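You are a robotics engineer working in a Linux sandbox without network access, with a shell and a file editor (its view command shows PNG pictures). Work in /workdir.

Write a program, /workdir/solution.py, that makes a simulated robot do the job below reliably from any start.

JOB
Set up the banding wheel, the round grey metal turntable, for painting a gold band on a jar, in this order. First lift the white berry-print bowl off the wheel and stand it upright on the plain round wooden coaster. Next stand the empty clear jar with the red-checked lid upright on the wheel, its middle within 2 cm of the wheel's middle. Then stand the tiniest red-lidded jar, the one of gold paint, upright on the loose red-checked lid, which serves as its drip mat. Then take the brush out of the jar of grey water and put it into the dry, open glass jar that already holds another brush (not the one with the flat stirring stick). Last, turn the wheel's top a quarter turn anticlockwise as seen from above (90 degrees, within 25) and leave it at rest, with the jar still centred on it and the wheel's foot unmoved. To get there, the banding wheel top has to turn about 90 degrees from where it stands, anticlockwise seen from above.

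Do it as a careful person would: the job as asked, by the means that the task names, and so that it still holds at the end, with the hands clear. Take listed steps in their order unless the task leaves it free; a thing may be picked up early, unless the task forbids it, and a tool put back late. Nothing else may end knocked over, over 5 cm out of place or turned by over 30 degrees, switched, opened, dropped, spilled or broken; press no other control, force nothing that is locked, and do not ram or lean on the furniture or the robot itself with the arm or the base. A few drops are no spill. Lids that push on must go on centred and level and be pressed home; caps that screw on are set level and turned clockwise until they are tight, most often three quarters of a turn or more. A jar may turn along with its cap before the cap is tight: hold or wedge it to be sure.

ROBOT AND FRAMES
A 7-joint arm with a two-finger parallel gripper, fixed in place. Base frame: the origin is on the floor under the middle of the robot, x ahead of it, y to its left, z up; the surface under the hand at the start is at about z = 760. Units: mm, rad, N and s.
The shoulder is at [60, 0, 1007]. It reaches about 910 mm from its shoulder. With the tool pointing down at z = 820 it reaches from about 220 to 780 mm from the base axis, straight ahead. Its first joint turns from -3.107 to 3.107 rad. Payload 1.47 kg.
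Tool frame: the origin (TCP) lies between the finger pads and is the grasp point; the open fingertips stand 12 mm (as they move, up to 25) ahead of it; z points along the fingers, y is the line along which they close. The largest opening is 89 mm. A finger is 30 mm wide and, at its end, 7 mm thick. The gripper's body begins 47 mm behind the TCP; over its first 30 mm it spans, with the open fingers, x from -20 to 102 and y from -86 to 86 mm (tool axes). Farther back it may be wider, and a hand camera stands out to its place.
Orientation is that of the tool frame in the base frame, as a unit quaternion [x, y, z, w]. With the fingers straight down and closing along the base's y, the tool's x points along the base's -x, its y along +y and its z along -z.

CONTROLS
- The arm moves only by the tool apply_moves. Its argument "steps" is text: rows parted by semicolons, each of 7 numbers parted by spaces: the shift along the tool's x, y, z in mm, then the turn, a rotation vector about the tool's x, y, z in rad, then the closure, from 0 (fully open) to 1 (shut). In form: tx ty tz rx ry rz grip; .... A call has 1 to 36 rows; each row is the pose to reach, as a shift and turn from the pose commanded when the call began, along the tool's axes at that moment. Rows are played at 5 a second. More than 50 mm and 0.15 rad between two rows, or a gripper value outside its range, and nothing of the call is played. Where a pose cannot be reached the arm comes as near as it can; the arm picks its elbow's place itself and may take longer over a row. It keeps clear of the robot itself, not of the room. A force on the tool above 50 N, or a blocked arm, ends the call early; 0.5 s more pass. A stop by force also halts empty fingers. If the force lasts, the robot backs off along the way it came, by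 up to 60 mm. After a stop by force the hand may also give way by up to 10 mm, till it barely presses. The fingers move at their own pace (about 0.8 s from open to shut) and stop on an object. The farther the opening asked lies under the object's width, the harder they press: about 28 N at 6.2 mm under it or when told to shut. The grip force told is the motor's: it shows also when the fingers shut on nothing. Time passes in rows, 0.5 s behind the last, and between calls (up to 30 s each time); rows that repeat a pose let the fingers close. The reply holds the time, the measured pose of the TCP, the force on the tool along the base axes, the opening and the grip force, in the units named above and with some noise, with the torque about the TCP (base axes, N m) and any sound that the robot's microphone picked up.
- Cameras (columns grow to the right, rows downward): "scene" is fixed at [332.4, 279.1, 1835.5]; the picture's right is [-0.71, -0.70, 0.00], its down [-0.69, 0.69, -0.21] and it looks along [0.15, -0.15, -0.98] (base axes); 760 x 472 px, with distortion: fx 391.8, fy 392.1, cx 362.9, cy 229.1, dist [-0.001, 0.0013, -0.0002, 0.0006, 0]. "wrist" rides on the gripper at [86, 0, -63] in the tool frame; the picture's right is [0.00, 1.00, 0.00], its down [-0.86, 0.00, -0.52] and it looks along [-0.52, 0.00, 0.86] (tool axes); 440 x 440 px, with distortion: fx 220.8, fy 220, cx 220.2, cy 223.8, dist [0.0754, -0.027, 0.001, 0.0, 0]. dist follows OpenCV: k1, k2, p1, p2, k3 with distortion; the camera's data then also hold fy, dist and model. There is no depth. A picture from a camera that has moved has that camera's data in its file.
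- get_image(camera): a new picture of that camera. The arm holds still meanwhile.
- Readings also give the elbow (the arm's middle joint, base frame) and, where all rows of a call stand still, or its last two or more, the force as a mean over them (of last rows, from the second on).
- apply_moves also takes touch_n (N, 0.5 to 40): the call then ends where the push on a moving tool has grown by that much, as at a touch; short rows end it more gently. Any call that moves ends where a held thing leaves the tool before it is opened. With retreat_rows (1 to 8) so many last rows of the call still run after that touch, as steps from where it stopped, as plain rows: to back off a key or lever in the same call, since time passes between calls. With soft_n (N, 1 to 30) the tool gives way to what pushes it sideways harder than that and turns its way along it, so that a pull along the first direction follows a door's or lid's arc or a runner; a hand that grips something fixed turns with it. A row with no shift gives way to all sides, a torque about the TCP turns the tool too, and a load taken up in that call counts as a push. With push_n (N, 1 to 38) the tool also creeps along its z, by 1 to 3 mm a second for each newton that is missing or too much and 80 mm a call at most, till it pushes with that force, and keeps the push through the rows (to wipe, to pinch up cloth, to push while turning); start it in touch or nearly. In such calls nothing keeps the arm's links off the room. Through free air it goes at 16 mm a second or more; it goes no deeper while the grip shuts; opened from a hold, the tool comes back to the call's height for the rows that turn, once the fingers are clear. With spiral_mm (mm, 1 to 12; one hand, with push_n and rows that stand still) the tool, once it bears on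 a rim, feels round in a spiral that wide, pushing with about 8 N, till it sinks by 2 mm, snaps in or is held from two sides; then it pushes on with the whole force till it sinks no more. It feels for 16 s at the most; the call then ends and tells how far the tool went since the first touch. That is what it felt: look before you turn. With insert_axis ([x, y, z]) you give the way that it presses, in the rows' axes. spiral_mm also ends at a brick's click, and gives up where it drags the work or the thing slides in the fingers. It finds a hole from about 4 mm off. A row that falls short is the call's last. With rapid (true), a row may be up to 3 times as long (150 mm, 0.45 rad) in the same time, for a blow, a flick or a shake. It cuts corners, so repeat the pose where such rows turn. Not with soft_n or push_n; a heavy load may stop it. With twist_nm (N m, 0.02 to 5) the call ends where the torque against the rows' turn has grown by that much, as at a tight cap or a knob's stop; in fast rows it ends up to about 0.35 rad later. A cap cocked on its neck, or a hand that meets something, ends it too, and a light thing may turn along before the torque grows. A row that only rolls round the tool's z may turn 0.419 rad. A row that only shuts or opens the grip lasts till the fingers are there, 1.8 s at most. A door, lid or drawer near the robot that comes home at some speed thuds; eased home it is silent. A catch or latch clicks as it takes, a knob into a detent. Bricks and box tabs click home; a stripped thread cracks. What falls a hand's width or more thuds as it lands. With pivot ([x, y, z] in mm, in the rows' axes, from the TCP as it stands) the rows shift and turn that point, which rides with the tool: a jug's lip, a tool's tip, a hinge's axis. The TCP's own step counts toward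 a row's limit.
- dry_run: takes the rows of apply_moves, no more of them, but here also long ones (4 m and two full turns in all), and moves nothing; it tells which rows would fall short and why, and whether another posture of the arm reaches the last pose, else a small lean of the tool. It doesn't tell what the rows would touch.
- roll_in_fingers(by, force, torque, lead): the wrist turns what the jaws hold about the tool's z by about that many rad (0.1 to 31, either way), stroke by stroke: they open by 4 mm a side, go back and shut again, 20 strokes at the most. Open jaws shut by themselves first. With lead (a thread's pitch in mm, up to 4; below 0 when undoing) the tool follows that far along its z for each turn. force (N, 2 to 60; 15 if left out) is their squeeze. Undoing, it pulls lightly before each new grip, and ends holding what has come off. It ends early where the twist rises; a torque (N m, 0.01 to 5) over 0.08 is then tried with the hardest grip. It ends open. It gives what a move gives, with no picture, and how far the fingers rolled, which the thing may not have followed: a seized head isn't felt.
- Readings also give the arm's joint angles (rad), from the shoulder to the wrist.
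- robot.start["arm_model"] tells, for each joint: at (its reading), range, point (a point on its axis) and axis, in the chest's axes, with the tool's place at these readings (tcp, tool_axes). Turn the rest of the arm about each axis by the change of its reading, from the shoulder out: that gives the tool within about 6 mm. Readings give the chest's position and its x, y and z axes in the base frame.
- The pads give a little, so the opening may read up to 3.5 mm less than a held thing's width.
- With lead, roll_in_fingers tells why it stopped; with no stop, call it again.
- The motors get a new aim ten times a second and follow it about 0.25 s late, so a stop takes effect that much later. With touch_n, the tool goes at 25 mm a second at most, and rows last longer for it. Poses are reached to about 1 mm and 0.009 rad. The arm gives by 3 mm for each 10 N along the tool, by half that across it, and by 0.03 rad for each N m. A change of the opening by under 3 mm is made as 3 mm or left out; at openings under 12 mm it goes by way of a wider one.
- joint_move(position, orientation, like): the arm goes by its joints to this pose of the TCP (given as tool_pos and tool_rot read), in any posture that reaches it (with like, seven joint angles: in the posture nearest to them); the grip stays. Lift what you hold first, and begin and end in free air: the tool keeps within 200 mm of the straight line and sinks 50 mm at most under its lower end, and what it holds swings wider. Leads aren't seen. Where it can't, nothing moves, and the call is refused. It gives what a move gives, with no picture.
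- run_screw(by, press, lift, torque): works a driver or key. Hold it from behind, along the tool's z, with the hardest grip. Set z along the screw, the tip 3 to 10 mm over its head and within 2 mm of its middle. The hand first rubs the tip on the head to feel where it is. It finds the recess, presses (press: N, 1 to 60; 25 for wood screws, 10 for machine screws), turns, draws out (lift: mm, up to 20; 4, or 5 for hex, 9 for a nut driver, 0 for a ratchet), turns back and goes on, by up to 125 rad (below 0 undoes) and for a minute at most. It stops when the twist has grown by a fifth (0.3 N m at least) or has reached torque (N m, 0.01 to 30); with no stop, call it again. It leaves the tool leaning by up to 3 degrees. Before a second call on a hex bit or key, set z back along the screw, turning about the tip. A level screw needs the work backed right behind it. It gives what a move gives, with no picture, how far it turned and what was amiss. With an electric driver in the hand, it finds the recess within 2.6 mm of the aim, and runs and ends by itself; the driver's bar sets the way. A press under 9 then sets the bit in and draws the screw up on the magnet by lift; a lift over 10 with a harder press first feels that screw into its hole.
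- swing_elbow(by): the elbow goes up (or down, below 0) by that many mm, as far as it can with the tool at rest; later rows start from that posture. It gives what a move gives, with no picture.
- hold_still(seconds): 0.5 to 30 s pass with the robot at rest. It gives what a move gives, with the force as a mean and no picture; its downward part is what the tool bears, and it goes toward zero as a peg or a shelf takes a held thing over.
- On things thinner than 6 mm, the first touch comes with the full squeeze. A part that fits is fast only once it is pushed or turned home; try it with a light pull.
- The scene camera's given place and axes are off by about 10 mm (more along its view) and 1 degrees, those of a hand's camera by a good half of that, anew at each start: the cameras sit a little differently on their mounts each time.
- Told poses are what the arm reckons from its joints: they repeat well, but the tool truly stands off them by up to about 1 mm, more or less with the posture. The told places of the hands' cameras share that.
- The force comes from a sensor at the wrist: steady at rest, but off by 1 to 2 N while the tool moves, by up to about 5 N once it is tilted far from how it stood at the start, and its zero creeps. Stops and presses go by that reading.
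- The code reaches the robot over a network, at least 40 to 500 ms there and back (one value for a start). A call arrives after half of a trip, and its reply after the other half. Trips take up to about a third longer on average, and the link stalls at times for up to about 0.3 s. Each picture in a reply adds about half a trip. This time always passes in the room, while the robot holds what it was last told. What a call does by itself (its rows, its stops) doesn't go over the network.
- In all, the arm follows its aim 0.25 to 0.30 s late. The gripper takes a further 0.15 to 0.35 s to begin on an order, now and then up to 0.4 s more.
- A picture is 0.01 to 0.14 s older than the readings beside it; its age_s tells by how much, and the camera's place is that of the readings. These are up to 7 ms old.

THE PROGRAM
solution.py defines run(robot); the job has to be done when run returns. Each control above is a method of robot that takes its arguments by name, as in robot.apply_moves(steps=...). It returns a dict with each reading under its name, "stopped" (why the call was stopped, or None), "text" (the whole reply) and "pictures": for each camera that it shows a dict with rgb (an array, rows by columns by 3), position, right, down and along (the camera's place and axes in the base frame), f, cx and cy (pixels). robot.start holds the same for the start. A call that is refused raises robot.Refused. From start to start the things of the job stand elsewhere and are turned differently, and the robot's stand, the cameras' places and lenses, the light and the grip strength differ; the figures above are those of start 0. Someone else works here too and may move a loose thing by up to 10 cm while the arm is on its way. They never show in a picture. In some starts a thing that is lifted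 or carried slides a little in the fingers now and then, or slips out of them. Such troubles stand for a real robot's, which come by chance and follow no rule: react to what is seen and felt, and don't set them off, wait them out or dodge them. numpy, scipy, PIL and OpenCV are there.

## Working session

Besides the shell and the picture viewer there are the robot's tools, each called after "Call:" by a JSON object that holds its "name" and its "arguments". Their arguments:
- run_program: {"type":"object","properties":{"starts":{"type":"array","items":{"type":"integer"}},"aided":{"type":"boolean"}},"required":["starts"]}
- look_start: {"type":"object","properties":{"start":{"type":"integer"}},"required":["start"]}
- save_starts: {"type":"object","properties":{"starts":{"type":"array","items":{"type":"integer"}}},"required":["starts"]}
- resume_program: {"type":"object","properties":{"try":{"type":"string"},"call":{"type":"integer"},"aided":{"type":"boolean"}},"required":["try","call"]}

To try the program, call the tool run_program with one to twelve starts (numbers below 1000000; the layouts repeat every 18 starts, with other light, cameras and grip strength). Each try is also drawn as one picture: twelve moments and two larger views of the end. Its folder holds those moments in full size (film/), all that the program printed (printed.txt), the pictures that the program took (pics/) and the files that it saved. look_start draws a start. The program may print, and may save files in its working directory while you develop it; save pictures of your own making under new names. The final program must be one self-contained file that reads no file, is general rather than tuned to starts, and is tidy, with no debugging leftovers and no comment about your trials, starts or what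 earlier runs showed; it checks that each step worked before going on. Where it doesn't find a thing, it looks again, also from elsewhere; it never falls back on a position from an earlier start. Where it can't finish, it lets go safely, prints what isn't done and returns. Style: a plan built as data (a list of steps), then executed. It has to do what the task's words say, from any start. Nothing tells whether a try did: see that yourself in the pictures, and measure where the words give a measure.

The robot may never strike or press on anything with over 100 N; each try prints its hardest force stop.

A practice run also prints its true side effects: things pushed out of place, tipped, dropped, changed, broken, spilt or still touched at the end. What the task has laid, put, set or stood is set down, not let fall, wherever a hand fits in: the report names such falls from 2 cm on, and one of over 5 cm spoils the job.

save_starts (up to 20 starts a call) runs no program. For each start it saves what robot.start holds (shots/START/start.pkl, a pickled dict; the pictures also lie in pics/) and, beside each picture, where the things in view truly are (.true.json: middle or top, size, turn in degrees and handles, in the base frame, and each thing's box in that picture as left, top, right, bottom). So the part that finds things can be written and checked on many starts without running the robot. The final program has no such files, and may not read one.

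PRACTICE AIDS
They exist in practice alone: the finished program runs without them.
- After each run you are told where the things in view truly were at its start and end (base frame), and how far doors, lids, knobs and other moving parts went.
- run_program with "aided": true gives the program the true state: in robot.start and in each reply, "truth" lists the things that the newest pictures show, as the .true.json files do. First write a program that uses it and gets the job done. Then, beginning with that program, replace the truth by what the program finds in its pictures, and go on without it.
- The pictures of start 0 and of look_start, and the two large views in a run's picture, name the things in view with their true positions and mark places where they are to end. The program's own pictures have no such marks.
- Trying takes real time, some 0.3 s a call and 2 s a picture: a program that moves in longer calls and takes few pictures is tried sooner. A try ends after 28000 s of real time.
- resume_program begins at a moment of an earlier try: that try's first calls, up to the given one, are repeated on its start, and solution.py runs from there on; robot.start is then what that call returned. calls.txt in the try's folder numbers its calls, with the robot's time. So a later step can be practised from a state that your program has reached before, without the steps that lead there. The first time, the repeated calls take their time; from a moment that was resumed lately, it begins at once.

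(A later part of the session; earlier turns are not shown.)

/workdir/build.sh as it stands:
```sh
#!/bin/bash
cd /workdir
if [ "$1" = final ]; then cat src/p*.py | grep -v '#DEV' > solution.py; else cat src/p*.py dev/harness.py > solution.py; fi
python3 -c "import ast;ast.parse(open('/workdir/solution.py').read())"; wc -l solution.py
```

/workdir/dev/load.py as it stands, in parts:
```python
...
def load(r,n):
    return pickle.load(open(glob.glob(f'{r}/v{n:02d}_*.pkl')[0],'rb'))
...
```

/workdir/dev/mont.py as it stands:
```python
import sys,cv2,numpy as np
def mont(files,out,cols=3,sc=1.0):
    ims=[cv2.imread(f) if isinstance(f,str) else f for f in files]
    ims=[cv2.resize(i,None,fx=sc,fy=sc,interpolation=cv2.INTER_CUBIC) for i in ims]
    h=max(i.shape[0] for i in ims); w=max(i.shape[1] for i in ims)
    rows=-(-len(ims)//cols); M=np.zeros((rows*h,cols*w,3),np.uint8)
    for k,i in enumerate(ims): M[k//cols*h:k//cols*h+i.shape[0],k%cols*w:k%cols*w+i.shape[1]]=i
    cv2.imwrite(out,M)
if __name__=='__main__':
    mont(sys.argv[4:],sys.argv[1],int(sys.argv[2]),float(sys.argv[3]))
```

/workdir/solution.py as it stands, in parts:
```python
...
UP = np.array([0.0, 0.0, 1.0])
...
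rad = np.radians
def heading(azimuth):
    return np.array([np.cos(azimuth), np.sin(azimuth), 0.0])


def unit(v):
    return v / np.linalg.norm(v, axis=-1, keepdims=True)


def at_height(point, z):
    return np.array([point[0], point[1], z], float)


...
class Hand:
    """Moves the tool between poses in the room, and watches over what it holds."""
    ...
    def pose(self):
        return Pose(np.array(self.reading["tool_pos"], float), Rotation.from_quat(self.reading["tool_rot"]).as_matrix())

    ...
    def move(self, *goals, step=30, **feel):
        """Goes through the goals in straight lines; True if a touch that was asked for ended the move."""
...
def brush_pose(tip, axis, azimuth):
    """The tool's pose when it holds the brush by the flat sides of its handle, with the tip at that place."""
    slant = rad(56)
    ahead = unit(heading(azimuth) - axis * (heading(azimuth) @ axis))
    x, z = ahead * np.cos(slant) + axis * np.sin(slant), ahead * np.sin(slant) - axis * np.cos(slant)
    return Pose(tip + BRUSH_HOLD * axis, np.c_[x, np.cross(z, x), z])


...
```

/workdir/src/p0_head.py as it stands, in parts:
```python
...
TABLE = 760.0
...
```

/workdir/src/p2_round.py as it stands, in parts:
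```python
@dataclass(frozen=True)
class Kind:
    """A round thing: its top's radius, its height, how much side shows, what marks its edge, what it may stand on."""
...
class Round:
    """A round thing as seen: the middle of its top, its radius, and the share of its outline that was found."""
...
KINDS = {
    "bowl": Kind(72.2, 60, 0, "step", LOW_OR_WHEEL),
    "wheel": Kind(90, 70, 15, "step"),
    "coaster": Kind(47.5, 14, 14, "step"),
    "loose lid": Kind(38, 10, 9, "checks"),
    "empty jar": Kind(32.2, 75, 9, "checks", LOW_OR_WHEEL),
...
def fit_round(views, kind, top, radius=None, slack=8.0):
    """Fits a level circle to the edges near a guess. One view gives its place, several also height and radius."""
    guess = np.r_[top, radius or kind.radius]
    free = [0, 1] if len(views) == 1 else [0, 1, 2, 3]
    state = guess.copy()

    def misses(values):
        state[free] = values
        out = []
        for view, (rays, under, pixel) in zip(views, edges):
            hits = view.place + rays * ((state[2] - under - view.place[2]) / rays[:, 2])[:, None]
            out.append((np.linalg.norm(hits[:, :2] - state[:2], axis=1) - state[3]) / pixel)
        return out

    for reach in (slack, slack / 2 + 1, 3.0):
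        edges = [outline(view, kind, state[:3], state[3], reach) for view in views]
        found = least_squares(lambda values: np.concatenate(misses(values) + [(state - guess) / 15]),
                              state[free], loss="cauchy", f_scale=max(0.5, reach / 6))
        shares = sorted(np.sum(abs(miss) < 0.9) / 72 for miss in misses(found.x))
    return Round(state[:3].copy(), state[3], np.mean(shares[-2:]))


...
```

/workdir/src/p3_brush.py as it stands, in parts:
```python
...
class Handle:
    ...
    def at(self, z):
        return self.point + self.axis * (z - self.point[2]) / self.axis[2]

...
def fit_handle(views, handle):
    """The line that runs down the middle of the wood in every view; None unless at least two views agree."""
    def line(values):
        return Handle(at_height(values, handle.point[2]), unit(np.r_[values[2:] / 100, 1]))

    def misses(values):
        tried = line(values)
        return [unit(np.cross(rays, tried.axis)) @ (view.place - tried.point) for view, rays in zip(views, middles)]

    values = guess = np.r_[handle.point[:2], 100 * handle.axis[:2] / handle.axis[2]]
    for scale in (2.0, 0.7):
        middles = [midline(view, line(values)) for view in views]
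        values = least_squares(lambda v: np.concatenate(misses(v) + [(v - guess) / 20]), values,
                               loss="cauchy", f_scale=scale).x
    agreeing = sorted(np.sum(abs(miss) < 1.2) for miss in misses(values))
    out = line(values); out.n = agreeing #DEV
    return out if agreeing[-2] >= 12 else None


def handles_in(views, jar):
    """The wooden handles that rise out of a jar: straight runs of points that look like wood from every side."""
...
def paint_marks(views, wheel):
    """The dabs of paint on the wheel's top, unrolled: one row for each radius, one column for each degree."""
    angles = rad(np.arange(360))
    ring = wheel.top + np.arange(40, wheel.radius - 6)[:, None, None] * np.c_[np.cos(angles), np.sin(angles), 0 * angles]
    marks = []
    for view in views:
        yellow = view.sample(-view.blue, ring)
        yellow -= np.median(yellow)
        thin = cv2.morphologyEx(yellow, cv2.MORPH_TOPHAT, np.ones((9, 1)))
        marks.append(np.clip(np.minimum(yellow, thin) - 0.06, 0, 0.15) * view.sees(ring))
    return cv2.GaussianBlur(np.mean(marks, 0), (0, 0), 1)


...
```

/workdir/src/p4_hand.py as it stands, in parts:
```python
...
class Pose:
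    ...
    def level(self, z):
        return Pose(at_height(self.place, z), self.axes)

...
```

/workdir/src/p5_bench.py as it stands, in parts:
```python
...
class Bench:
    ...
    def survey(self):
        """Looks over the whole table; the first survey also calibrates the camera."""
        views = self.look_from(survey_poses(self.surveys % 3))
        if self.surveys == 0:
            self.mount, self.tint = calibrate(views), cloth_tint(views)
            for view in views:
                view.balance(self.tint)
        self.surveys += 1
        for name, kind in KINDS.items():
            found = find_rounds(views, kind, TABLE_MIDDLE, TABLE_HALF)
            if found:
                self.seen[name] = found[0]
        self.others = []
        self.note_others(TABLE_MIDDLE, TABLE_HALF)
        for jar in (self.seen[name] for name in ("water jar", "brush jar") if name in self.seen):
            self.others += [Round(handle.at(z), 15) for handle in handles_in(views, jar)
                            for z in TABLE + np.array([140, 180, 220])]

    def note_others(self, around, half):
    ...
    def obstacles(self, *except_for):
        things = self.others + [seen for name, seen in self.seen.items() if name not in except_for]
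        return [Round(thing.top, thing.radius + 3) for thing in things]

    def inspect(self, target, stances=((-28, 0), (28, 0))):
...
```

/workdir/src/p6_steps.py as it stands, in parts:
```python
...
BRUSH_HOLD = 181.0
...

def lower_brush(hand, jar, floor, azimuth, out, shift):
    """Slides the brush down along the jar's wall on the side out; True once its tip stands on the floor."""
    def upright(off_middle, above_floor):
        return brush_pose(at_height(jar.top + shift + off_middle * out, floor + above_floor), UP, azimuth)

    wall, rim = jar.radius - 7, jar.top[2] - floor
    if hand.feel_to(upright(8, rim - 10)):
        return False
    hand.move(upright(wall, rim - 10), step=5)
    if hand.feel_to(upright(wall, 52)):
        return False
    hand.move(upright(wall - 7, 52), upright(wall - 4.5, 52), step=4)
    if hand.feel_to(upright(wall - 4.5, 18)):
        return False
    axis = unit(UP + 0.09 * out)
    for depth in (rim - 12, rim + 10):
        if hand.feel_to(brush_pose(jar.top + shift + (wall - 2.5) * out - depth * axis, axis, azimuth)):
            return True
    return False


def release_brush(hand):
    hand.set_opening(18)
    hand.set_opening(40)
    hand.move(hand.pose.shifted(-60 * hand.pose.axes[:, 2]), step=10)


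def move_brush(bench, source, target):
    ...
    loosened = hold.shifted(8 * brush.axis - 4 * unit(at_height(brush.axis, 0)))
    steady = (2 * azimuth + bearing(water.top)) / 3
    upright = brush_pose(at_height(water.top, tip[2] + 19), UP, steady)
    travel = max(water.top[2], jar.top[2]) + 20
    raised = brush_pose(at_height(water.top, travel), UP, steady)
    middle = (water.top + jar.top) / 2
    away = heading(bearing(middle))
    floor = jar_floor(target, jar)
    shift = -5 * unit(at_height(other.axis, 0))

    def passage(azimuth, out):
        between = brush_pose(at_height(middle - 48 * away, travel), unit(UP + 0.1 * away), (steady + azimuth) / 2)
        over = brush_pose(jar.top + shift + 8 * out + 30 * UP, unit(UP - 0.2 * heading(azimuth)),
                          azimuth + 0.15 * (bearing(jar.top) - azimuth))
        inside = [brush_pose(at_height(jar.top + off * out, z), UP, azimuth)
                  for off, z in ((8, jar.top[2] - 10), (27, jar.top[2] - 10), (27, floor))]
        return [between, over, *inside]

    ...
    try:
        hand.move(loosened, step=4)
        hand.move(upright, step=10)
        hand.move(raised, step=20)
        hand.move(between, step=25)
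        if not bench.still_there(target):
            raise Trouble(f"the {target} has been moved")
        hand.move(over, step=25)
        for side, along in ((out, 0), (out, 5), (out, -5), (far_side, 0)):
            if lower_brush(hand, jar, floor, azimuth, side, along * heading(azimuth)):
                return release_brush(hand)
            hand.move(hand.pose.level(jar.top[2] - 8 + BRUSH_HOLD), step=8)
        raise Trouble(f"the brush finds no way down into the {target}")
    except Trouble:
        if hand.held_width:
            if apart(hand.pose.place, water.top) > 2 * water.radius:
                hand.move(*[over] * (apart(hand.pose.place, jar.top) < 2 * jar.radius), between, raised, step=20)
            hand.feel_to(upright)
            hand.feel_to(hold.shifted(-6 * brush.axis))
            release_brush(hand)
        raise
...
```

```bash
cd /workdir && sed -n '150,200p' dev/aided_full.py; python3 -c "
import pickle,cv2,sys
sys.path.insert(0,'dev')
from mont import mont
ims=[]
for n in ('v31_inspect','v32_inspect','v33_inspect','v34_inspect','v40_still_there','v44_inspect'):
    d=pickle.load(open('runs/011_start34/'+n+'.pkl','rb')); ims.append(cv2.cvtColor(d['rgb'][:,:,:3],cv2.COLOR_RGB2BGR)[80:330,95:345])
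mont(ims,'/tmp/m.png',3,2.2)"
```

```text
    print('SMALL'); look(h,h.c('small paint jar'),250,'small'); j=h.c('small paint jar')
    carry(h,'small paint jar',flat(j)+EZ*803,tool(azof(j),D(10)),70,flat(j)+EZ*769,'spare lid',770,60,lambda t:[azof(t)-azof(j)+k for k in (0,-.5,.5,-1,1)])
    h.go(h.p+EZ*100,grip=0.); look(h,h.c('small paint jar'),250,'small2')
    print('BRUSH'); h.home(np.array([600,0,1100.]),tool(0,D(45)))
    w=flat(h.c('25 mm flat brush'))
    h.go(w+[-130,-60,1070],tool(0,D(50)),hold=2); h.see(tag='b0')
    h.go(w+[-70,30,1030],tool(-.55,D(50)),hold=2); h.see(tag='b1')
    h.go(w+[-30,-100,1020],tool(-.15,D(45)),hold=2); h.see(tag='b2')
    h.go(w+[-80,-150,1000],tool(.3,D(52)),hold=2); h.see(tag='b3')
    B=h.T[KEY[5]]; c=np.array(B['centre']); d=U(D(B['yaw']))*np.cos(D(B['tilt']))+EZ*np.sin(D(B['tilt']))
    th=D(56); L=181; R=bframe(d,D(22),th); g=c+70*d
    h.go(g-70*R[:,2],R,G(45),tag='pre'); h.see(tag='pre'); print(h.last['joint angles'])
    h.go(g,R,step=15); h.held=KEY[5]
    h.go(g,R,G(20)); h.go(g,R,1.,hold=3,tag='close'); h.see(tag='close')
    w=flat(h.c('rinse water jar'))
    h.go(g+8*d-4*flat(d)/.37,R,step=4,tag='l1')
    h.go(w+EZ*(785+L),bframe(EZ,D(15),th),step=10,tag='l2')
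    h.go(w+EZ*(906+L),step=20,tag='l3'); h.see(tag='lift')
    j=flat(h.c('brush jar')); a=U(D(-63))
    for az in D(np.array([-50,-45,-40,-35,-30])):
        R=bframe(EZ,az,th); out=U(az-np.pi/2); wall=j+27*out
        d0=unit(EZ-.2*U(az)); R0=bframe(d0,az+.1,th); ent=j-5*a+8*out
        mid=(w+j)/2+EZ*(906+L)-30*U(0); Rm=bframe(unit(EZ+.1*U(0)),D(-15),th)
        if h.ok([(mid,Rm),(ent+EZ*880+d0*L,R0),(ent+EZ*(840+L),R),(wall+EZ*(840+L),R),(wall+EZ*(765+L),R)]): break
    print('az',np.degrees(az))
    h.go(mid,Rm,step=25,tag='mid'); h.see(tag='mid')
    h.go(ent+EZ*880+d0*L,R0,step=25,tag='over'); h.see(tag='over')
    h.go(ent+EZ*(840+L),R,step=5,touch_n=3,tag='enter'); print(h.last['joint angles'])
    h.go(wall+EZ*(840+L),R,step=5,tag='wall')
    h.go(wall+EZ*(816+L),R,step=5,touch_n=3,tag='slide')
    h.go(j+19.5*out+EZ*(816+L),R,step=4,tag='nudge')
    h.go(j+22*out+EZ*(816+L),R,step=4,tag='back')
    h.go(j+22*out+EZ*(782+L),R,step=4,touch_n=3,tag='slide2')
    lean=D(5); d2=EZ*np.cos(lean)+out*np.sin(lean); R=bframe(d2,az,th); rim=j+24*out+EZ*850
    h.go(rim+d2*(L-74),R,step=5,touch_n=3,tag='lean')
    h.go(rim+d2*(L-96),R,step=4,touch_n=3,tag='floor')
    h.go(h.p,R,G(18),hold=3,tag='open1'); h.go(h.p,R,G(40),hold=3,tag='open2'); h.see(tag='open')
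    h.go(h.p-60*R[:,2],R,step=10,tag='back'); h.held=None
    h.go(j+[-110,20,1020],tool(-.1,D(55)),0.); h.see(tag='b4'); tr(h.last,KEY[5],KEY[6],KEY[7])
    print('WHEEL'); b=h.c('banding wheel top'); az=azof(b)
    h.home(np.array([520,200,1060.]),tool(.4,D(31))); look(h,b,260,'w0')
    def wp(a,z): 
        R=tool(a,D(25)); return np.r_[b[:2],z]-72*U(a)-25*R[:,2],R
    h.go(*wp(az-D(45),950),1.)
    h.go(*wp(az-D(45),848),step=20)
    h.go(*wp(az-D(45),820),step=3,touch_n=3)
    z=(h.p+25*h.R[:,2])[2]
    h.last=robot.apply_moves(steps=rows_txt(h,[wp(az-D(45)+D(a),z-1) for a in [0,0,0]+list(range(5,91,5))+[90,90]],1.),push_n=4)
    print(z,h.last['wrist_force'],h.p,h.last['stopped']); tr(h.last,'banding wheel top')
    h.go(h.p+EZ*100); h.grip=0.; look(h,b,260,'w1'); h.see('scene',tag='end')
```

View /tmp/m.png

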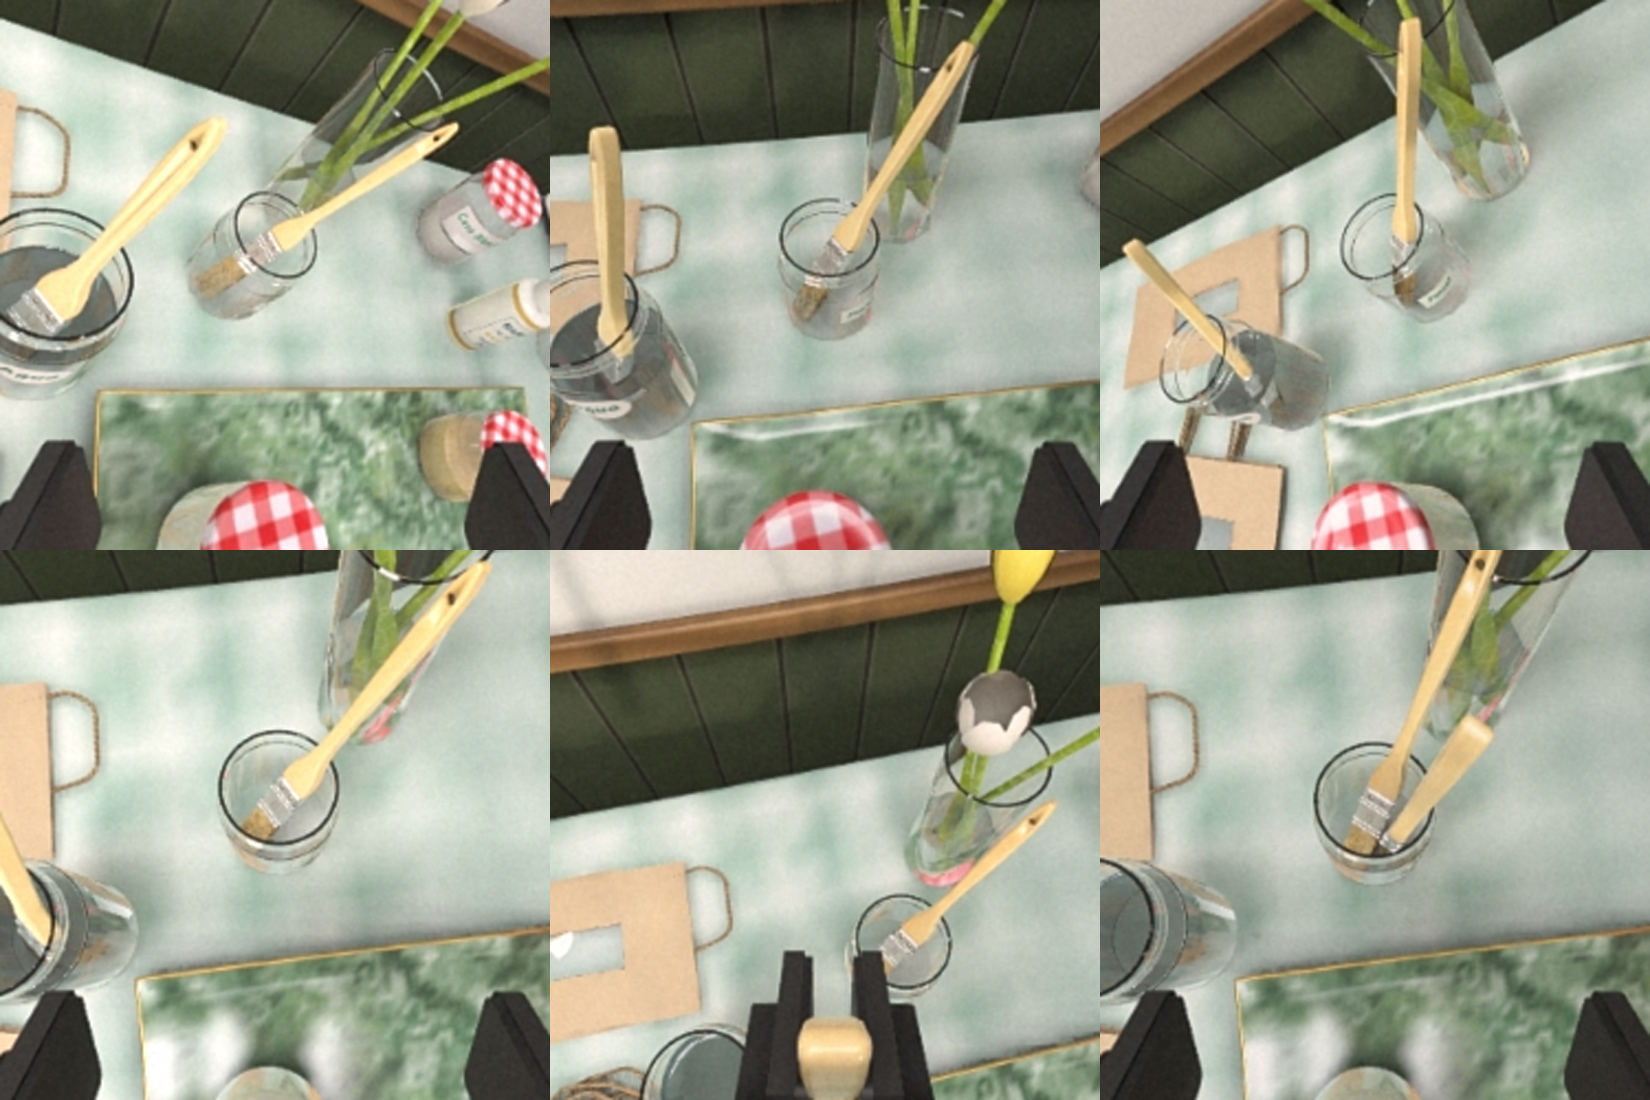

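```bash
cd /workdir && sed -n '118,123p' runs/011_start34/calls.txt | cut -c1-150; cat > dev/exp_lane.py <<'EOF'

def run(robot):
    np.set_printoptions(precision=1,suppress=True,linewidth=200)
    h=Hand(robot); h.opening=0; h.held_width=11
    T={}
    def tr():
        for t in h.reading.get('truth') or []:
            if 'centre' in t: T[t['name']]=np.r_[t['centre'],t.get('yaw',0),t.get('tilt',0)]
        return T
    j=np.array([908,-105,850.])+[-0.7,-0.8,0]
    az=rad(AZ); out=heading(az-np.pi/2)
    def P(c,z,s=0): return brush_pose(at_height(j+c*out+s*heading(az),z),UP,az)
    h.move(brush_pose(j+15*out+30*UP,unit(UP-0.2*heading(az)),az+0.1),step=25)
    for c,s in CS:
        h.move(P(c,858,s),step=10); tr()
        j0,o0=T['brush jar'].copy(),T['20 mm flat brush'].copy()
        line=f'c={c} s={s} me{T["25 mm flat brush"][:2]-j[:2]} cmd{(c*out+s*heading(az))[:2]}:'
        for z in (840,825,810,795,780,760):
            hit=h.move(P(c,z,s),step=3,touch_n=2); tr()
            dj,do=T['brush jar']-j0,T['20 mm flat brush']-o0
            if abs(dj).max()>0 or abs(do).max()>0: line+=f' z{z} J{dj.astype(int)} O{do.astype(int)}'
            if hit: line+=f' HIT {h.pose.place[2]-181:.0f}'; break
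        print(line)
        h.move(P(c,858,s),step=8)
EOF
mk(){ cat src/p[0-6]*.py > solution.py; echo "$2" >> solution.py; cat $1 >> solution.py; }; mk dev/exp_lane.py "AZ=-42; CS=[(19,0),(21,0),(17,0),(23,0),(15,0)]"
cat > mk.sh <<'EOF'
#!/bin/bash
cd /workdir; cat src/p[0-6]*.py > solution.py; echo "$2" >> solution.py; cat $1 >> solution.py
EOF
chmod +x mk.sh
```

```text
118 206.0 s apply_moves
119 208.2 s apply_moves
120 210.1 s apply_moves
121 210.2 s get_image
122 212.2 s apply_moves
123 215.4 s apply_moves
```

Call:
{"name": "resume_program", "arguments": {"try": "011_start34", "call": 120, "aided": true}}

```text
start 34: the program ran to its end; ended at 281 s after 36 calls; force stops 0; side effects: rinse brush is still touched; picture: runs/012_start34/film.png
truly, at the start (base frame, mm): finished berry bowl middle [580.0, 420.0, 860.0], turned -90.0 degrees; plain coaster middle [290.0, 482.0, 767.0], turned -6.0 degrees; empty jar middle [756.0, -149.0, 806.0], turned -90.0 degrees; banding wheel top [580.0, 420.0, 830.0], turned -90.0 degrees; small paint jar middle [666.0, -207.0, 791.0], turned -90.0 degrees; spare lid middle [326.0, 157.0, 765.0], turned -94.0 degrees; 25 mm flat brush middle [855.0, 29.0, 869.0], turned -53.0 degrees; brush jar middle [908.0, -105.0, 805.0], turned -73.0 degrees; banding wheel top middle [580.0, 420.0, 823.0], turned to 0.0 degrees (shut 0.0, open 360.0); berry print dish middle [397.0, -201.0, 781.0], turned -90.0 degrees; woven mat middle [420.0, -211.0, 764.0], turned -94.0 degrees; crumpled plastic film middle [548.0, -173.0, 777.0], its own corners [[492.0, -58.0, 768.0], [514.0, -279.0, 770.0], [611.0, -292.0, 770.0], [564.0, -102.0, 768.0]], 97% lying open; cotton wad middle [606.0, -98.0, 786.0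]; twist of napkin middle [516.0, -201.0, 770.0], turned -90.0 degrees; glue jar lid middle [702.0, -73.0, 851.0], turned -90.0 degrees; cotton wad middle [589.0, -76.0, 774.0]
truly, at the end (base frame, mm): finished berry bowl middle [290.0, 481.0, 804.0], turned -65.0 degrees; small paint jar middle [326.0, 157.0, 793.0], turned -41.0 degrees; spare lid middle [326.0, 157.0, 765.0], turned -94.0 degrees; 25 mm flat brush middle [899.0, -118.0, 970.0], turned -40.0 degrees; brush jar middle [907.0, -108.0, 805.0], turned -66.0 degrees; banding wheel top middle [580.0, 420.0, 823.0], turned to 0.2 degrees (shut 0.0, open 360.0); tulip middle [981.0, -165.0, 907.0], turned -91.0 degrees; tulip middle [989.0, -198.0, 907.0], turned -88.0 degrees; tulip middle [1015.0, -175.0, 907.0], turned -90.0 degrees; 20 mm flat brush middle [927.0, -133.0, 860.0], turned -55.0 degrees; glass vase middle [995.0, -179.0, 845.0], turned -90.0 degrees; glue jar lid middle [702.0, -73.0, 851.0], turned -90.0 degrees; rinse water jar middle [845.0, 43.0, 823.0], turned -65.0 degrees; glue jar middle [702.0, -73.0, 811.0], turned -90.0 degrees; beeswax jar lid middle [741.0, -321.0, 844.0], turned -77.0 degrees; bottle cap middle [880.0, -400.0, 879.0], turned -90.0 degrees
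truly, parts that move: banding wheel top turns from 0 (shut) to 360 (open) degrees: 0 at the start, 0 to 0.2 on the way, 0.2 at the end
c=19 s=0 me[-12.3 -14.2] cmd[-12.7 -14.1]: z795 J[0 0 0 0 0] O[1 1 0 1 0] z780 J[0 0 0 0 0] O[3 1 0 2 0] z760 J[0 0 0 0 0] O[3 1 0 2 0] HIT 764
c=21 s=0 me[-13.3 -16.2] cmd[-14.1 -15.6]: HIT 764
c=17 s=0 me[-11.3 -12.2] cmd[-11.4 -12.6]: z795 J[ 1 -2  1  2  2] O[ 3 -2  0  4 -2] z780 J[ 0 -3  0  5  1] O[ 2 -2  0  5 -1] HIT 794
c=23 s=0 me[-14.3 -17.2] cmd[-15.4 -17.1]: HIT 764
c=15 s=0 me[ -9.3 -11.2] cmd[-10.  -11.1]: HIT 835
```

```bash
cd /workdir && ./mk.sh dev/exp_lane.py "AZ=-42; CS=[(21,0),(22,0),(23,0),(21,3),(21,-3),(21,5),(24,0),(25,0),(20,0)]"
```

```text
(no output)
```

Call:
{"name": "resume_program", "arguments": {"try": "011_start34", "call": 120, "aided": true}}

```text
start 34: the program ran to its end; ended at 320 s after 57 calls; force stops 0; side effects: rinse brush is still touched; picture: runs/013_start34/film.png
truly, at the start (base frame, mm): finished berry bowl middle [580.0, 420.0, 860.0], turned -90.0 degrees; plain coaster middle [290.0, 482.0, 767.0], turned -6.0 degrees; empty jar middle [756.0, -149.0, 806.0], turned -90.0 degrees; banding wheel top [580.0, 420.0, 830.0], turned -90.0 degrees; small paint jar middle [666.0, -207.0, 791.0], turned -90.0 degrees; spare lid middle [326.0, 157.0, 765.0], turned -94.0 degrees; 25 mm flat brush middle [855.0, 29.0, 869.0], turned -53.0 degrees; brush jar middle [908.0, -105.0, 805.0], turned -73.0 degrees; banding wheel top middle [580.0, 420.0, 823.0], turned to 0.0 degrees (shut 0.0, open 360.0); berry print dish middle [397.0, -201.0, 781.0], turned -90.0 degrees; woven mat middle [420.0, -211.0, 764.0], turned -94.0 degrees; crumpled plastic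 film middle [548.0, -173.0, 777.0], its own corners [[492.0, -58.0, 768.0], [514.0, -279.0, 770.0], [611.0, -292.0, 770.0], [564.0, -102.0, 768.0]], 97% lying open; cotton wad middle [606.0, -98.0, 786.0]; twist of napkin middle [516.0, -201.0, 770.0], turned -90.0 degrees; glue jar lid middle [702.0, -73.0, 851.0], turned -90.0 degrees; cotton wad middle [589.0, -76.0, 774.0]
truly, at the end (base frame, mm): finished berry bowl middle [290.0, 481.0, 804.0], turned -65.0 degrees; small paint jar middle [326.0, 157.0, 793.0], turned -41.0 degrees; spare lid middle [326.0, 157.0, 765.0], turned -94.0 degrees; 25 mm flat brush middle [895.0, -121.0, 970.0], turned -33.0 degrees; brush jar middle [908.0, -106.0, 805.0], turned -74.0 degrees; banding wheel top middle [580.0, 420.0, 823.0], turned to 0.2 degrees (shut 0.0, open 360.0); tulip middle [981.0, -165.0, 907.0], turned -91.0 degrees; tulip middle [989.0, -198.0, 907.0], turned -88.0 degrees; tulip middle [1015.0, -175.0, 907.0], turned -90.0 degrees; 20 mm flat brush middle [925.0, -132.0, 860.0], turned -61.0 degrees; glass vase middle [995.0, -179.0, 845.0], turned -90.0 degrees; glue jar lid middle [702.0, -73.0, 851.0], turned -90.0 degrees; rinse water jar middle [845.0, 43.0, 823.0], turned -65.0 degrees; glue jar middle [702.0, -73.0, 811.0], turned -90.0 degrees; beeswax jar lid middle [741.0, -321.0, 844.0], turned -77.0 degrees; bottle cap middle [880.0, -400.0, 879.0], turned -90.0 degrees
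truly, parts that move: banding wheel top turns from 0 (shut) to 360 (open) degrees: 0 at the start, 0 to 0.2 on the way, 0.2 at the end
c=21 s=0 me[-13.3 -16.2] cmd[-14.1 -15.6]: z795 J[ 0  0  0 -1  0] O[0 0 0 0 0] z780 J[ 0 -1  0 -1  0] O[ 0 -1  0  0  0] z760 J[ 0 -1  0 -1  0] O[1 0 0 0 0] HIT 764
c=22 s=0 me[-13.3 -16.2] cmd[-14.7 -16.3]: HIT 806
c=23 s=0 me[-14.3 -17.2] cmd[-15.4 -17.1]: HIT 806
c=21 s=3 me[-11.3 -17.2] cmd[-11.8 -17.6]: z795 J[0 0 0 0 0] O[0 0 0 1 0] z780 J[0 0 0 0 0] O[1 1 0 1 0] z760 J[0 0 0 0 0] O[1 1 0 1 0] HIT 764
c=21 s=-3 me[-15.3 -13.2] cmd[-16.3 -13.6]: HIT 806
c=21 s=5 me[ -9.3 -19.2] cmd[-10.3 -19. ]: z760 J[0 0 0 0 0] O[1 0 0 0 0] HIT 764
c=24 s=0 me[-15.3 -18.2] cmd[-16.1 -17.8]: HIT 849
c=25 s=0 me[-15.3 -19.2] cmd[-16.7 -18.6]: HIT 849
c=20 s=0 me[-13.3 -15.2] cmd[-13.4 -14.9]: HIT 764
```

```bash
cd /workdir && cat > dev/exp_lane2.py <<'EOF'

def run(robot):
    np.set_printoptions(precision=1,suppress=True,linewidth=200)
    h=Hand(robot); h.opening=0; h.held_width=11
    T={}
    def tr():
        for t in h.reading.get('truth') or []:
            if 'centre' in t: T[t['name']]=np.r_[t['centre'],t.get('yaw',0),t.get('tilt',0)]
        return T
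    az=rad(AZ); out=heading(az-np.pi/2)
    j=np.array([908,-105+DY,850.])+[-0.7,-0.8,0]+E*out
    def P(c,depth,lean=0):
        ax=unit(UP+lean*out); return brush_pose(j+c*out-depth*ax,ax,az)
    h.move(brush_pose(j+15*out+30*UP,unit(UP-0.2*heading(az)),az+0.1),step=25)
    h.move(P(WP[0][0],-8),step=10); tr()
    j0,o0=T['brush jar'].copy(),T['20 mm flat brush'].copy()
    def rep(w): tr(); print(w,'J',(T['brush jar']-j0).astype(int),'O',(T['20 mm flat brush']-o0).astype(int))
    for w in WP:
        hit=h.move(P(*w),step=3,touch_n=2.5); rep(w)
        if hit: print(f' HIT {h.pose.place[2]-181:.0f}'); break
    release_brush(h); rep('end'); print(T['25 mm flat brush'])
EOF
./mk.sh dev/exp_lane2.py "AZ=-43; DY=0; E=-2.5; WP=[(20.3,36),(15,36),(18.7,36),(18.7,68),(21.5,74,.05),(22.5,95,.07)]"
```

```text
(no output)
```

Call:
{"name": "resume_program", "arguments": {"try": "011_start34", "call": 120, "aided": true}}

```text
start 34: the program ran to its end; ended at 233 s after 11 calls; force stops 0; side effects: none; picture: runs/014_start34/film.png
truly, at the start (base frame, mm): finished berry bowl middle [580.0, 420.0, 860.0], turned -90.0 degrees; plain coaster middle [290.0, 482.0, 767.0], turned -6.0 degrees; empty jar middle [756.0, -149.0, 806.0], turned -90.0 degrees; banding wheel top [580.0, 420.0, 830.0], turned -90.0 degrees; small paint jar middle [666.0, -207.0, 791.0], turned -90.0 degrees; spare lid middle [326.0, 157.0, 765.0], turned -94.0 degrees; 25 mm flat brush middle [855.0, 29.0, 869.0], turned -53.0 degrees; brush jar middle [908.0, -105.0, 805.0], turned -73.0 degrees; banding wheel top middle [580.0, 420.0, 823.0], turned to 0.0 degrees (shut 0.0, open 360.0); berry print dish middle [397.0, -201.0, 781.0], turned -90.0 degrees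; woven mat middle [420.0, -211.0, 764.0], turned -94.0 degrees; crumpled plastic film middle [548.0, -173.0, 777.0], its own corners [[492.0, -58.0, 768.0], [514.0, -279.0, 770.0], [611.0, -292.0, 770.0], [564.0, -102.0, 768.0]], 97% lying open; cotton wad middle [606.0, -98.0, 786.0]; twist of napkin middle [516.0, -201.0, 770.0], turned -90.0 degrees; glue jar lid middle [702.0, -73.0, 851.0], turned -90.0 degrees; cotton wad middle [589.0, -76.0, 774.0]
truly, at the end (base frame, mm): finished berry bowl middle [290.0, 481.0, 804.0], turned -65.0 degrees; small paint jar middle [326.0, 157.0, 793.0], turned -41.0 degrees; spare lid middle [326.0, 157.0, 765.0], turned -94.0 degrees; 25 mm flat brush middle [891.0, -121.0, 876.0], turned -133.0 degrees; brush jar middle [908.0, -105.0, 805.0], turned -73.0 degrees; banding wheel top middle [580.0, 420.0, 823.0], turned to 0.2 degrees (shut 0.0, open 360.0); tulip middle [981.0, -165.0, 907.0], turned -91.0 degrees; 20 mm flat brush middle [927.0, -129.0, 861.0], turned -57.0 degrees; tulip middle [989.0, -198.0, 907.0], turned -88.0 degrees; tulip middle [1015.0, -175.0, 907.0], turned -90.0 degrees; rinse water jar middle [845.0, 43.0, 823.0], turned -65.0 degrees; glass vase middle [995.0, -179.0, 845.0], turned -90.0 degrees; beeswax jar lid middle [741.0, -321.0, 844.0], turned -77.0 degrees; leaf print tray middle [703.0, -226.0, 770.0], turned -90.0 degrees; beeswax jar middle [741.0, -321.0, 808.0], turned -77.0 degrees; cotton wad middle [606.0, -98.0, 786.0]
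truly, parts that move: banding wheel top turns from 0 (shut) to 360 (open) degrees: 0 at the start, 0 to 0.2 on the way, 0.2 at the end
(20.3, 36) J [0 0 0 0 0] O [1 0 0 0 0]
(15, 36) J [0 0 0 0 0] O [6 4 1 6 1]
(18.7, 36) J [0 0 0 0 0] O [6 4 1 6 1]
(18.7, 68) J [0 0 0 0 0] O [6 4 1 6 1]
(21.5, 74, 0.05) J [0 0 0 0 0] O [6 4 1 6 1]
(22.5, 95, 0.07) J [0 0 0 0 0] O [6 4 1 6 1]
 HIT 764
end J [0 0 0 0 0] O [5 4 1 6 1]
[ 891. -121.  876. -133.   86.]
```

```bash
cd /workdir && ./mk.sh dev/exp_lane2.py "AZ=-43; DY=0; E=2.5; WP=[(20.3,36),(15,36),(18.7,36),(18.7,68),(21.5,74,.05),(22.5,95,.07)]"; grep -n 'move_brush:932' runs/011_start35/log.txt | cut -c1-100
```

```text
176:121 move_brush:932 t=208.3 [847.0, -78.3, 1086.1] w 10.9 F [-0.6, 0.3, 0.1] q [-0.2, 0.6, 0.1, 1
```

Call:
{"name": "resume_program", "arguments": {"try": "011_start34", "call": 120, "aided": true}}

```text
start 34: the program ran to its end; ended at 222 s after 6 calls; force stops 0; side effects: none; picture: runs/015_start34/film.png
truly, at the start (base frame, mm): finished berry bowl middle [580.0, 420.0, 860.0], turned -90.0 degrees; plain coaster middle [290.0, 482.0, 767.0], turned -6.0 degrees; empty jar middle [756.0, -149.0, 806.0], turned -90.0 degrees; banding wheel top [580.0, 420.0, 830.0], turned -90.0 degrees; small paint jar middle [666.0, -207.0, 791.0], turned -90.0 degrees; spare lid middle [326.0, 157.0, 765.0], turned -94.0 degrees; 25 mm flat brush middle [855.0, 29.0, 869.0], turned -53.0 degrees; brush jar middle [908.0, -105.0, 805.0], turned -73.0 degrees; banding wheel top middle [580.0, 420.0, 823.0], turned to 0.0 degrees (shut 0.0, open 360.0); berry print dish middle [397.0, -201.0, 781.0], turned -90.0 degrees; woven mat middle [420.0, -211.0, 764.0], turned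 -94.0 degrees; crumpled plastic film middle [548.0, -173.0, 777.0], its own corners [[492.0, -58.0, 768.0], [514.0, -279.0, 770.0], [611.0, -292.0, 770.0], [564.0, -102.0, 768.0]], 97% lying open; cotton wad middle [606.0, -98.0, 786.0]; twist of napkin middle [516.0, -201.0, 770.0], turned -90.0 degrees; glue jar lid middle [702.0, -73.0, 851.0], turned -90.0 degrees; cotton wad middle [589.0, -76.0, 774.0]
truly, at the end (base frame, mm): finished berry bowl middle [290.0, 481.0, 804.0], turned -65.0 degrees; small paint jar middle [326.0, 157.0, 793.0], turned -41.0 degrees; spare lid middle [326.0, 157.0, 765.0], turned -94.0 degrees; 25 mm flat brush middle [947.0, -146.0, 919.0], turned -45.0 degrees; brush jar middle [908.0, -105.0, 805.0], turned -73.0 degrees; banding wheel top middle [580.0, 420.0, 823.0], turned to 0.2 degrees (shut 0.0, open 360.0); tulip middle [981.0, -165.0, 907.0], turned -91.0 degrees; tulip middle [989.0, -198.0, 907.0], turned -88.0 degrees; tulip middle [1015.0, -175.0, 907.0], turned -90.0 degrees; 20 mm flat brush middle [923.0, -133.0, 860.0], turned -61.0 degrees; glue jar lid middle [702.0, -73.0, 851.0], turned -90.0 degrees; rinse water jar middle [845.0, 43.0, 823.0], turned -65.0 degrees; glass vase middle [995.0, -179.0, 845.0], turned -90.0 degrees; glue jar middle [702.0, -73.0, 811.0], turned -90.0 degrees; beeswax jar lid middle [741.0, -321.0, 844.0], turned -77.0 degrees; bottle cap middle [880.0, -400.0, 879.0], turned -90.0 degrees
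truly, parts that move: banding wheel top turns from 0 (shut) to 360 (open) degrees: 0 at the start, 0 to 0.2 on the way, 0.2 at the end
(20.3, 36) J [0 0 0 0 0] O [0 0 0 0 0]
 HIT 849
end J [0 0 0 0 0] O [1 0 0 2 0]
[ 947. -146.  919.  -45.  115.]
```

```bash
cd /workdir && cat runs/009_start20/printed.txt | tail -12 | cut -c1-250; python3 - <<'EOF'
import re
def sub(f,a,b):
    s=open(f).read(); assert s.count(a)==1,(f,a,s.count(a)); open(f,'w').write(s.replace(a,b))
sub('src/p2_round.py','''                              state[free], loss="cauchy", f_scale=max(0.5, reach / 6))''',
'''                              state[free], bounds=((guess - leeway)[free], (guess + leeway)[free]),
                              loss="cauchy", f_scale=max(0.5, reach / 6))''')
sub('src/p2_round.py','''    guess = np.r_[top, radius or kind.radius]
''','''    guess, leeway = np.r_[top, radius or kind.radius], np.array([40, 40, 40, 12])
''')
sub('src/p3_brush.py','''    ring = wheel.top + np.arange(40, wheel.radius - 6)[:, None, None] * np.c_[np.cos(angles), np.sin(angles), 0 * angles]
''','''    radii = np.arange(KINDS["empty jar"].radius + 8, KINDS["wheel"].radius - 7)
    ring = wheel.top + radii[:, None, None] * np.c_[np.cos(angles), np.sin(angles), 0 * angles]
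''')
sub('src/p3_brush.py','''    out = line(values); out.n = agreeing #DEV
    return out if agreeing[-2] >= 12 else None''','''    if agreeing[-2] >= 12: out = line(values); out.n = agreeing; return out #DEV
    return line(values) if agreeing[-2] >= 12 else None''')
sub('src/p5_bench.py','''        for jar in (self.seen[name] for name in ("water jar", "brush jar") if name in self.seen):
            self.others += [Round(handle.at(z), 15) for handle in handles_in(views, jar)
                            for z in TABLE + np.array([140, 180, 220])]
''','')
sub('src/p5_bench.py','''        things = self.others + [seen for name, seen in self.seen.items() if name not in except_for]
        return [Round(thing.top, thing.radius + 3) for thing in things]
''','''        """All that is known to stand on the table; an open jar counts as tall as a brush in it."""
        things = self.others + [Round(at_height(seen.top, TABLE + BRUSH_LENGTH), seen.radius) if KINDS[name].edge == "line"
                                else seen for name, seen in self.seen.items() if name not in except_for]
        return [Round(thing.top, thing.radius + 3) for thing in things]
''')
sub('src/p3_brush.py','''@dataclass
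class Handle:''','''BRUSH_LENGTH = 222.0


@dataclass
class Handle:''')
s=open('src/p6_steps.py').read()
a=s.index('def lower_brush'); b=s.index('def release_brush')
s=s[:a]+'''def lower_brush(hand, jar, floor, azimuth, out, leeway):
    """Lowers the brush between the other one and the wall on the side out; True once its tip stands on the floor."""
    def pose(off_wall, depth, lean=0.0):
        axis = unit(UP + lean * out)
        return brush_pose(jar.top + (jar.radius - off_wall - leeway) * out - depth * axis, axis, azimuth)

    deep = jar.top[2] - floor
    hand.move(pose(14.5, -12), step=10)
    bristles_in, other_aside, ferrule_in = pose(14.5, 34), pose(19.5, 34), [pose(16, 34), pose(16, deep - 18)]
    if hand.move(bristles_in, other_aside, *ferrule_in, step=4, touch_n=3):
        return False
    return hand.move(pose(13, deep - 12, 0.05), pose(12, deep + 10, 0.07), step=4, touch_n=3)


'''+s[b:]
s=s.replace('''    shift = -5 * unit(at_height(other.axis, 0))
''','')
s=s.replace('''brush_pose(jar.top + shift + 8 * out + 30 * UP,''','''brush_pose(jar.top + 15 * out + 30 * UP,''')
s=s.replace('''        inside = [brush_pose(at_height(jar.top + off * out, z), UP, azimuth)
                  for off, z in ((8, jar.top[2] - 10), (27, jar.top[2] - 10), (27, floor))]
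''','''        inside = [brush_pose(at_height(jar.top + 16 * out, z), UP, azimuth) for z in (jar.top[2] + 12, floor)]
''')
s=s.replace('''        for side, along in ((out, 0), (out, 5), (out, -5), (far_side, 0)):
            if lower_brush(hand, jar, floor, azimuth, side, along * heading(azimuth)):
                return release_brush(hand)
            hand.move(hand.pose.level(jar.top[2] - 8 + BRUSH_HOLD), step=8)
''','''        for side, leeway in ((out, 0), (out, 2.5), (out, -2.5), (out, 5), (far_side, 0)):
            if lower_brush(hand, jar, floor, azimuth, side, leeway):
                return release_brush(hand)
            hand.move(hand.pose.level(jar.top[2] + 12 + BRUSH_HOLD), step=8)
''')
open('src/p6_steps.py','w').write(s)
EOF
./build.sh
```

```text
1069 solution.py
```

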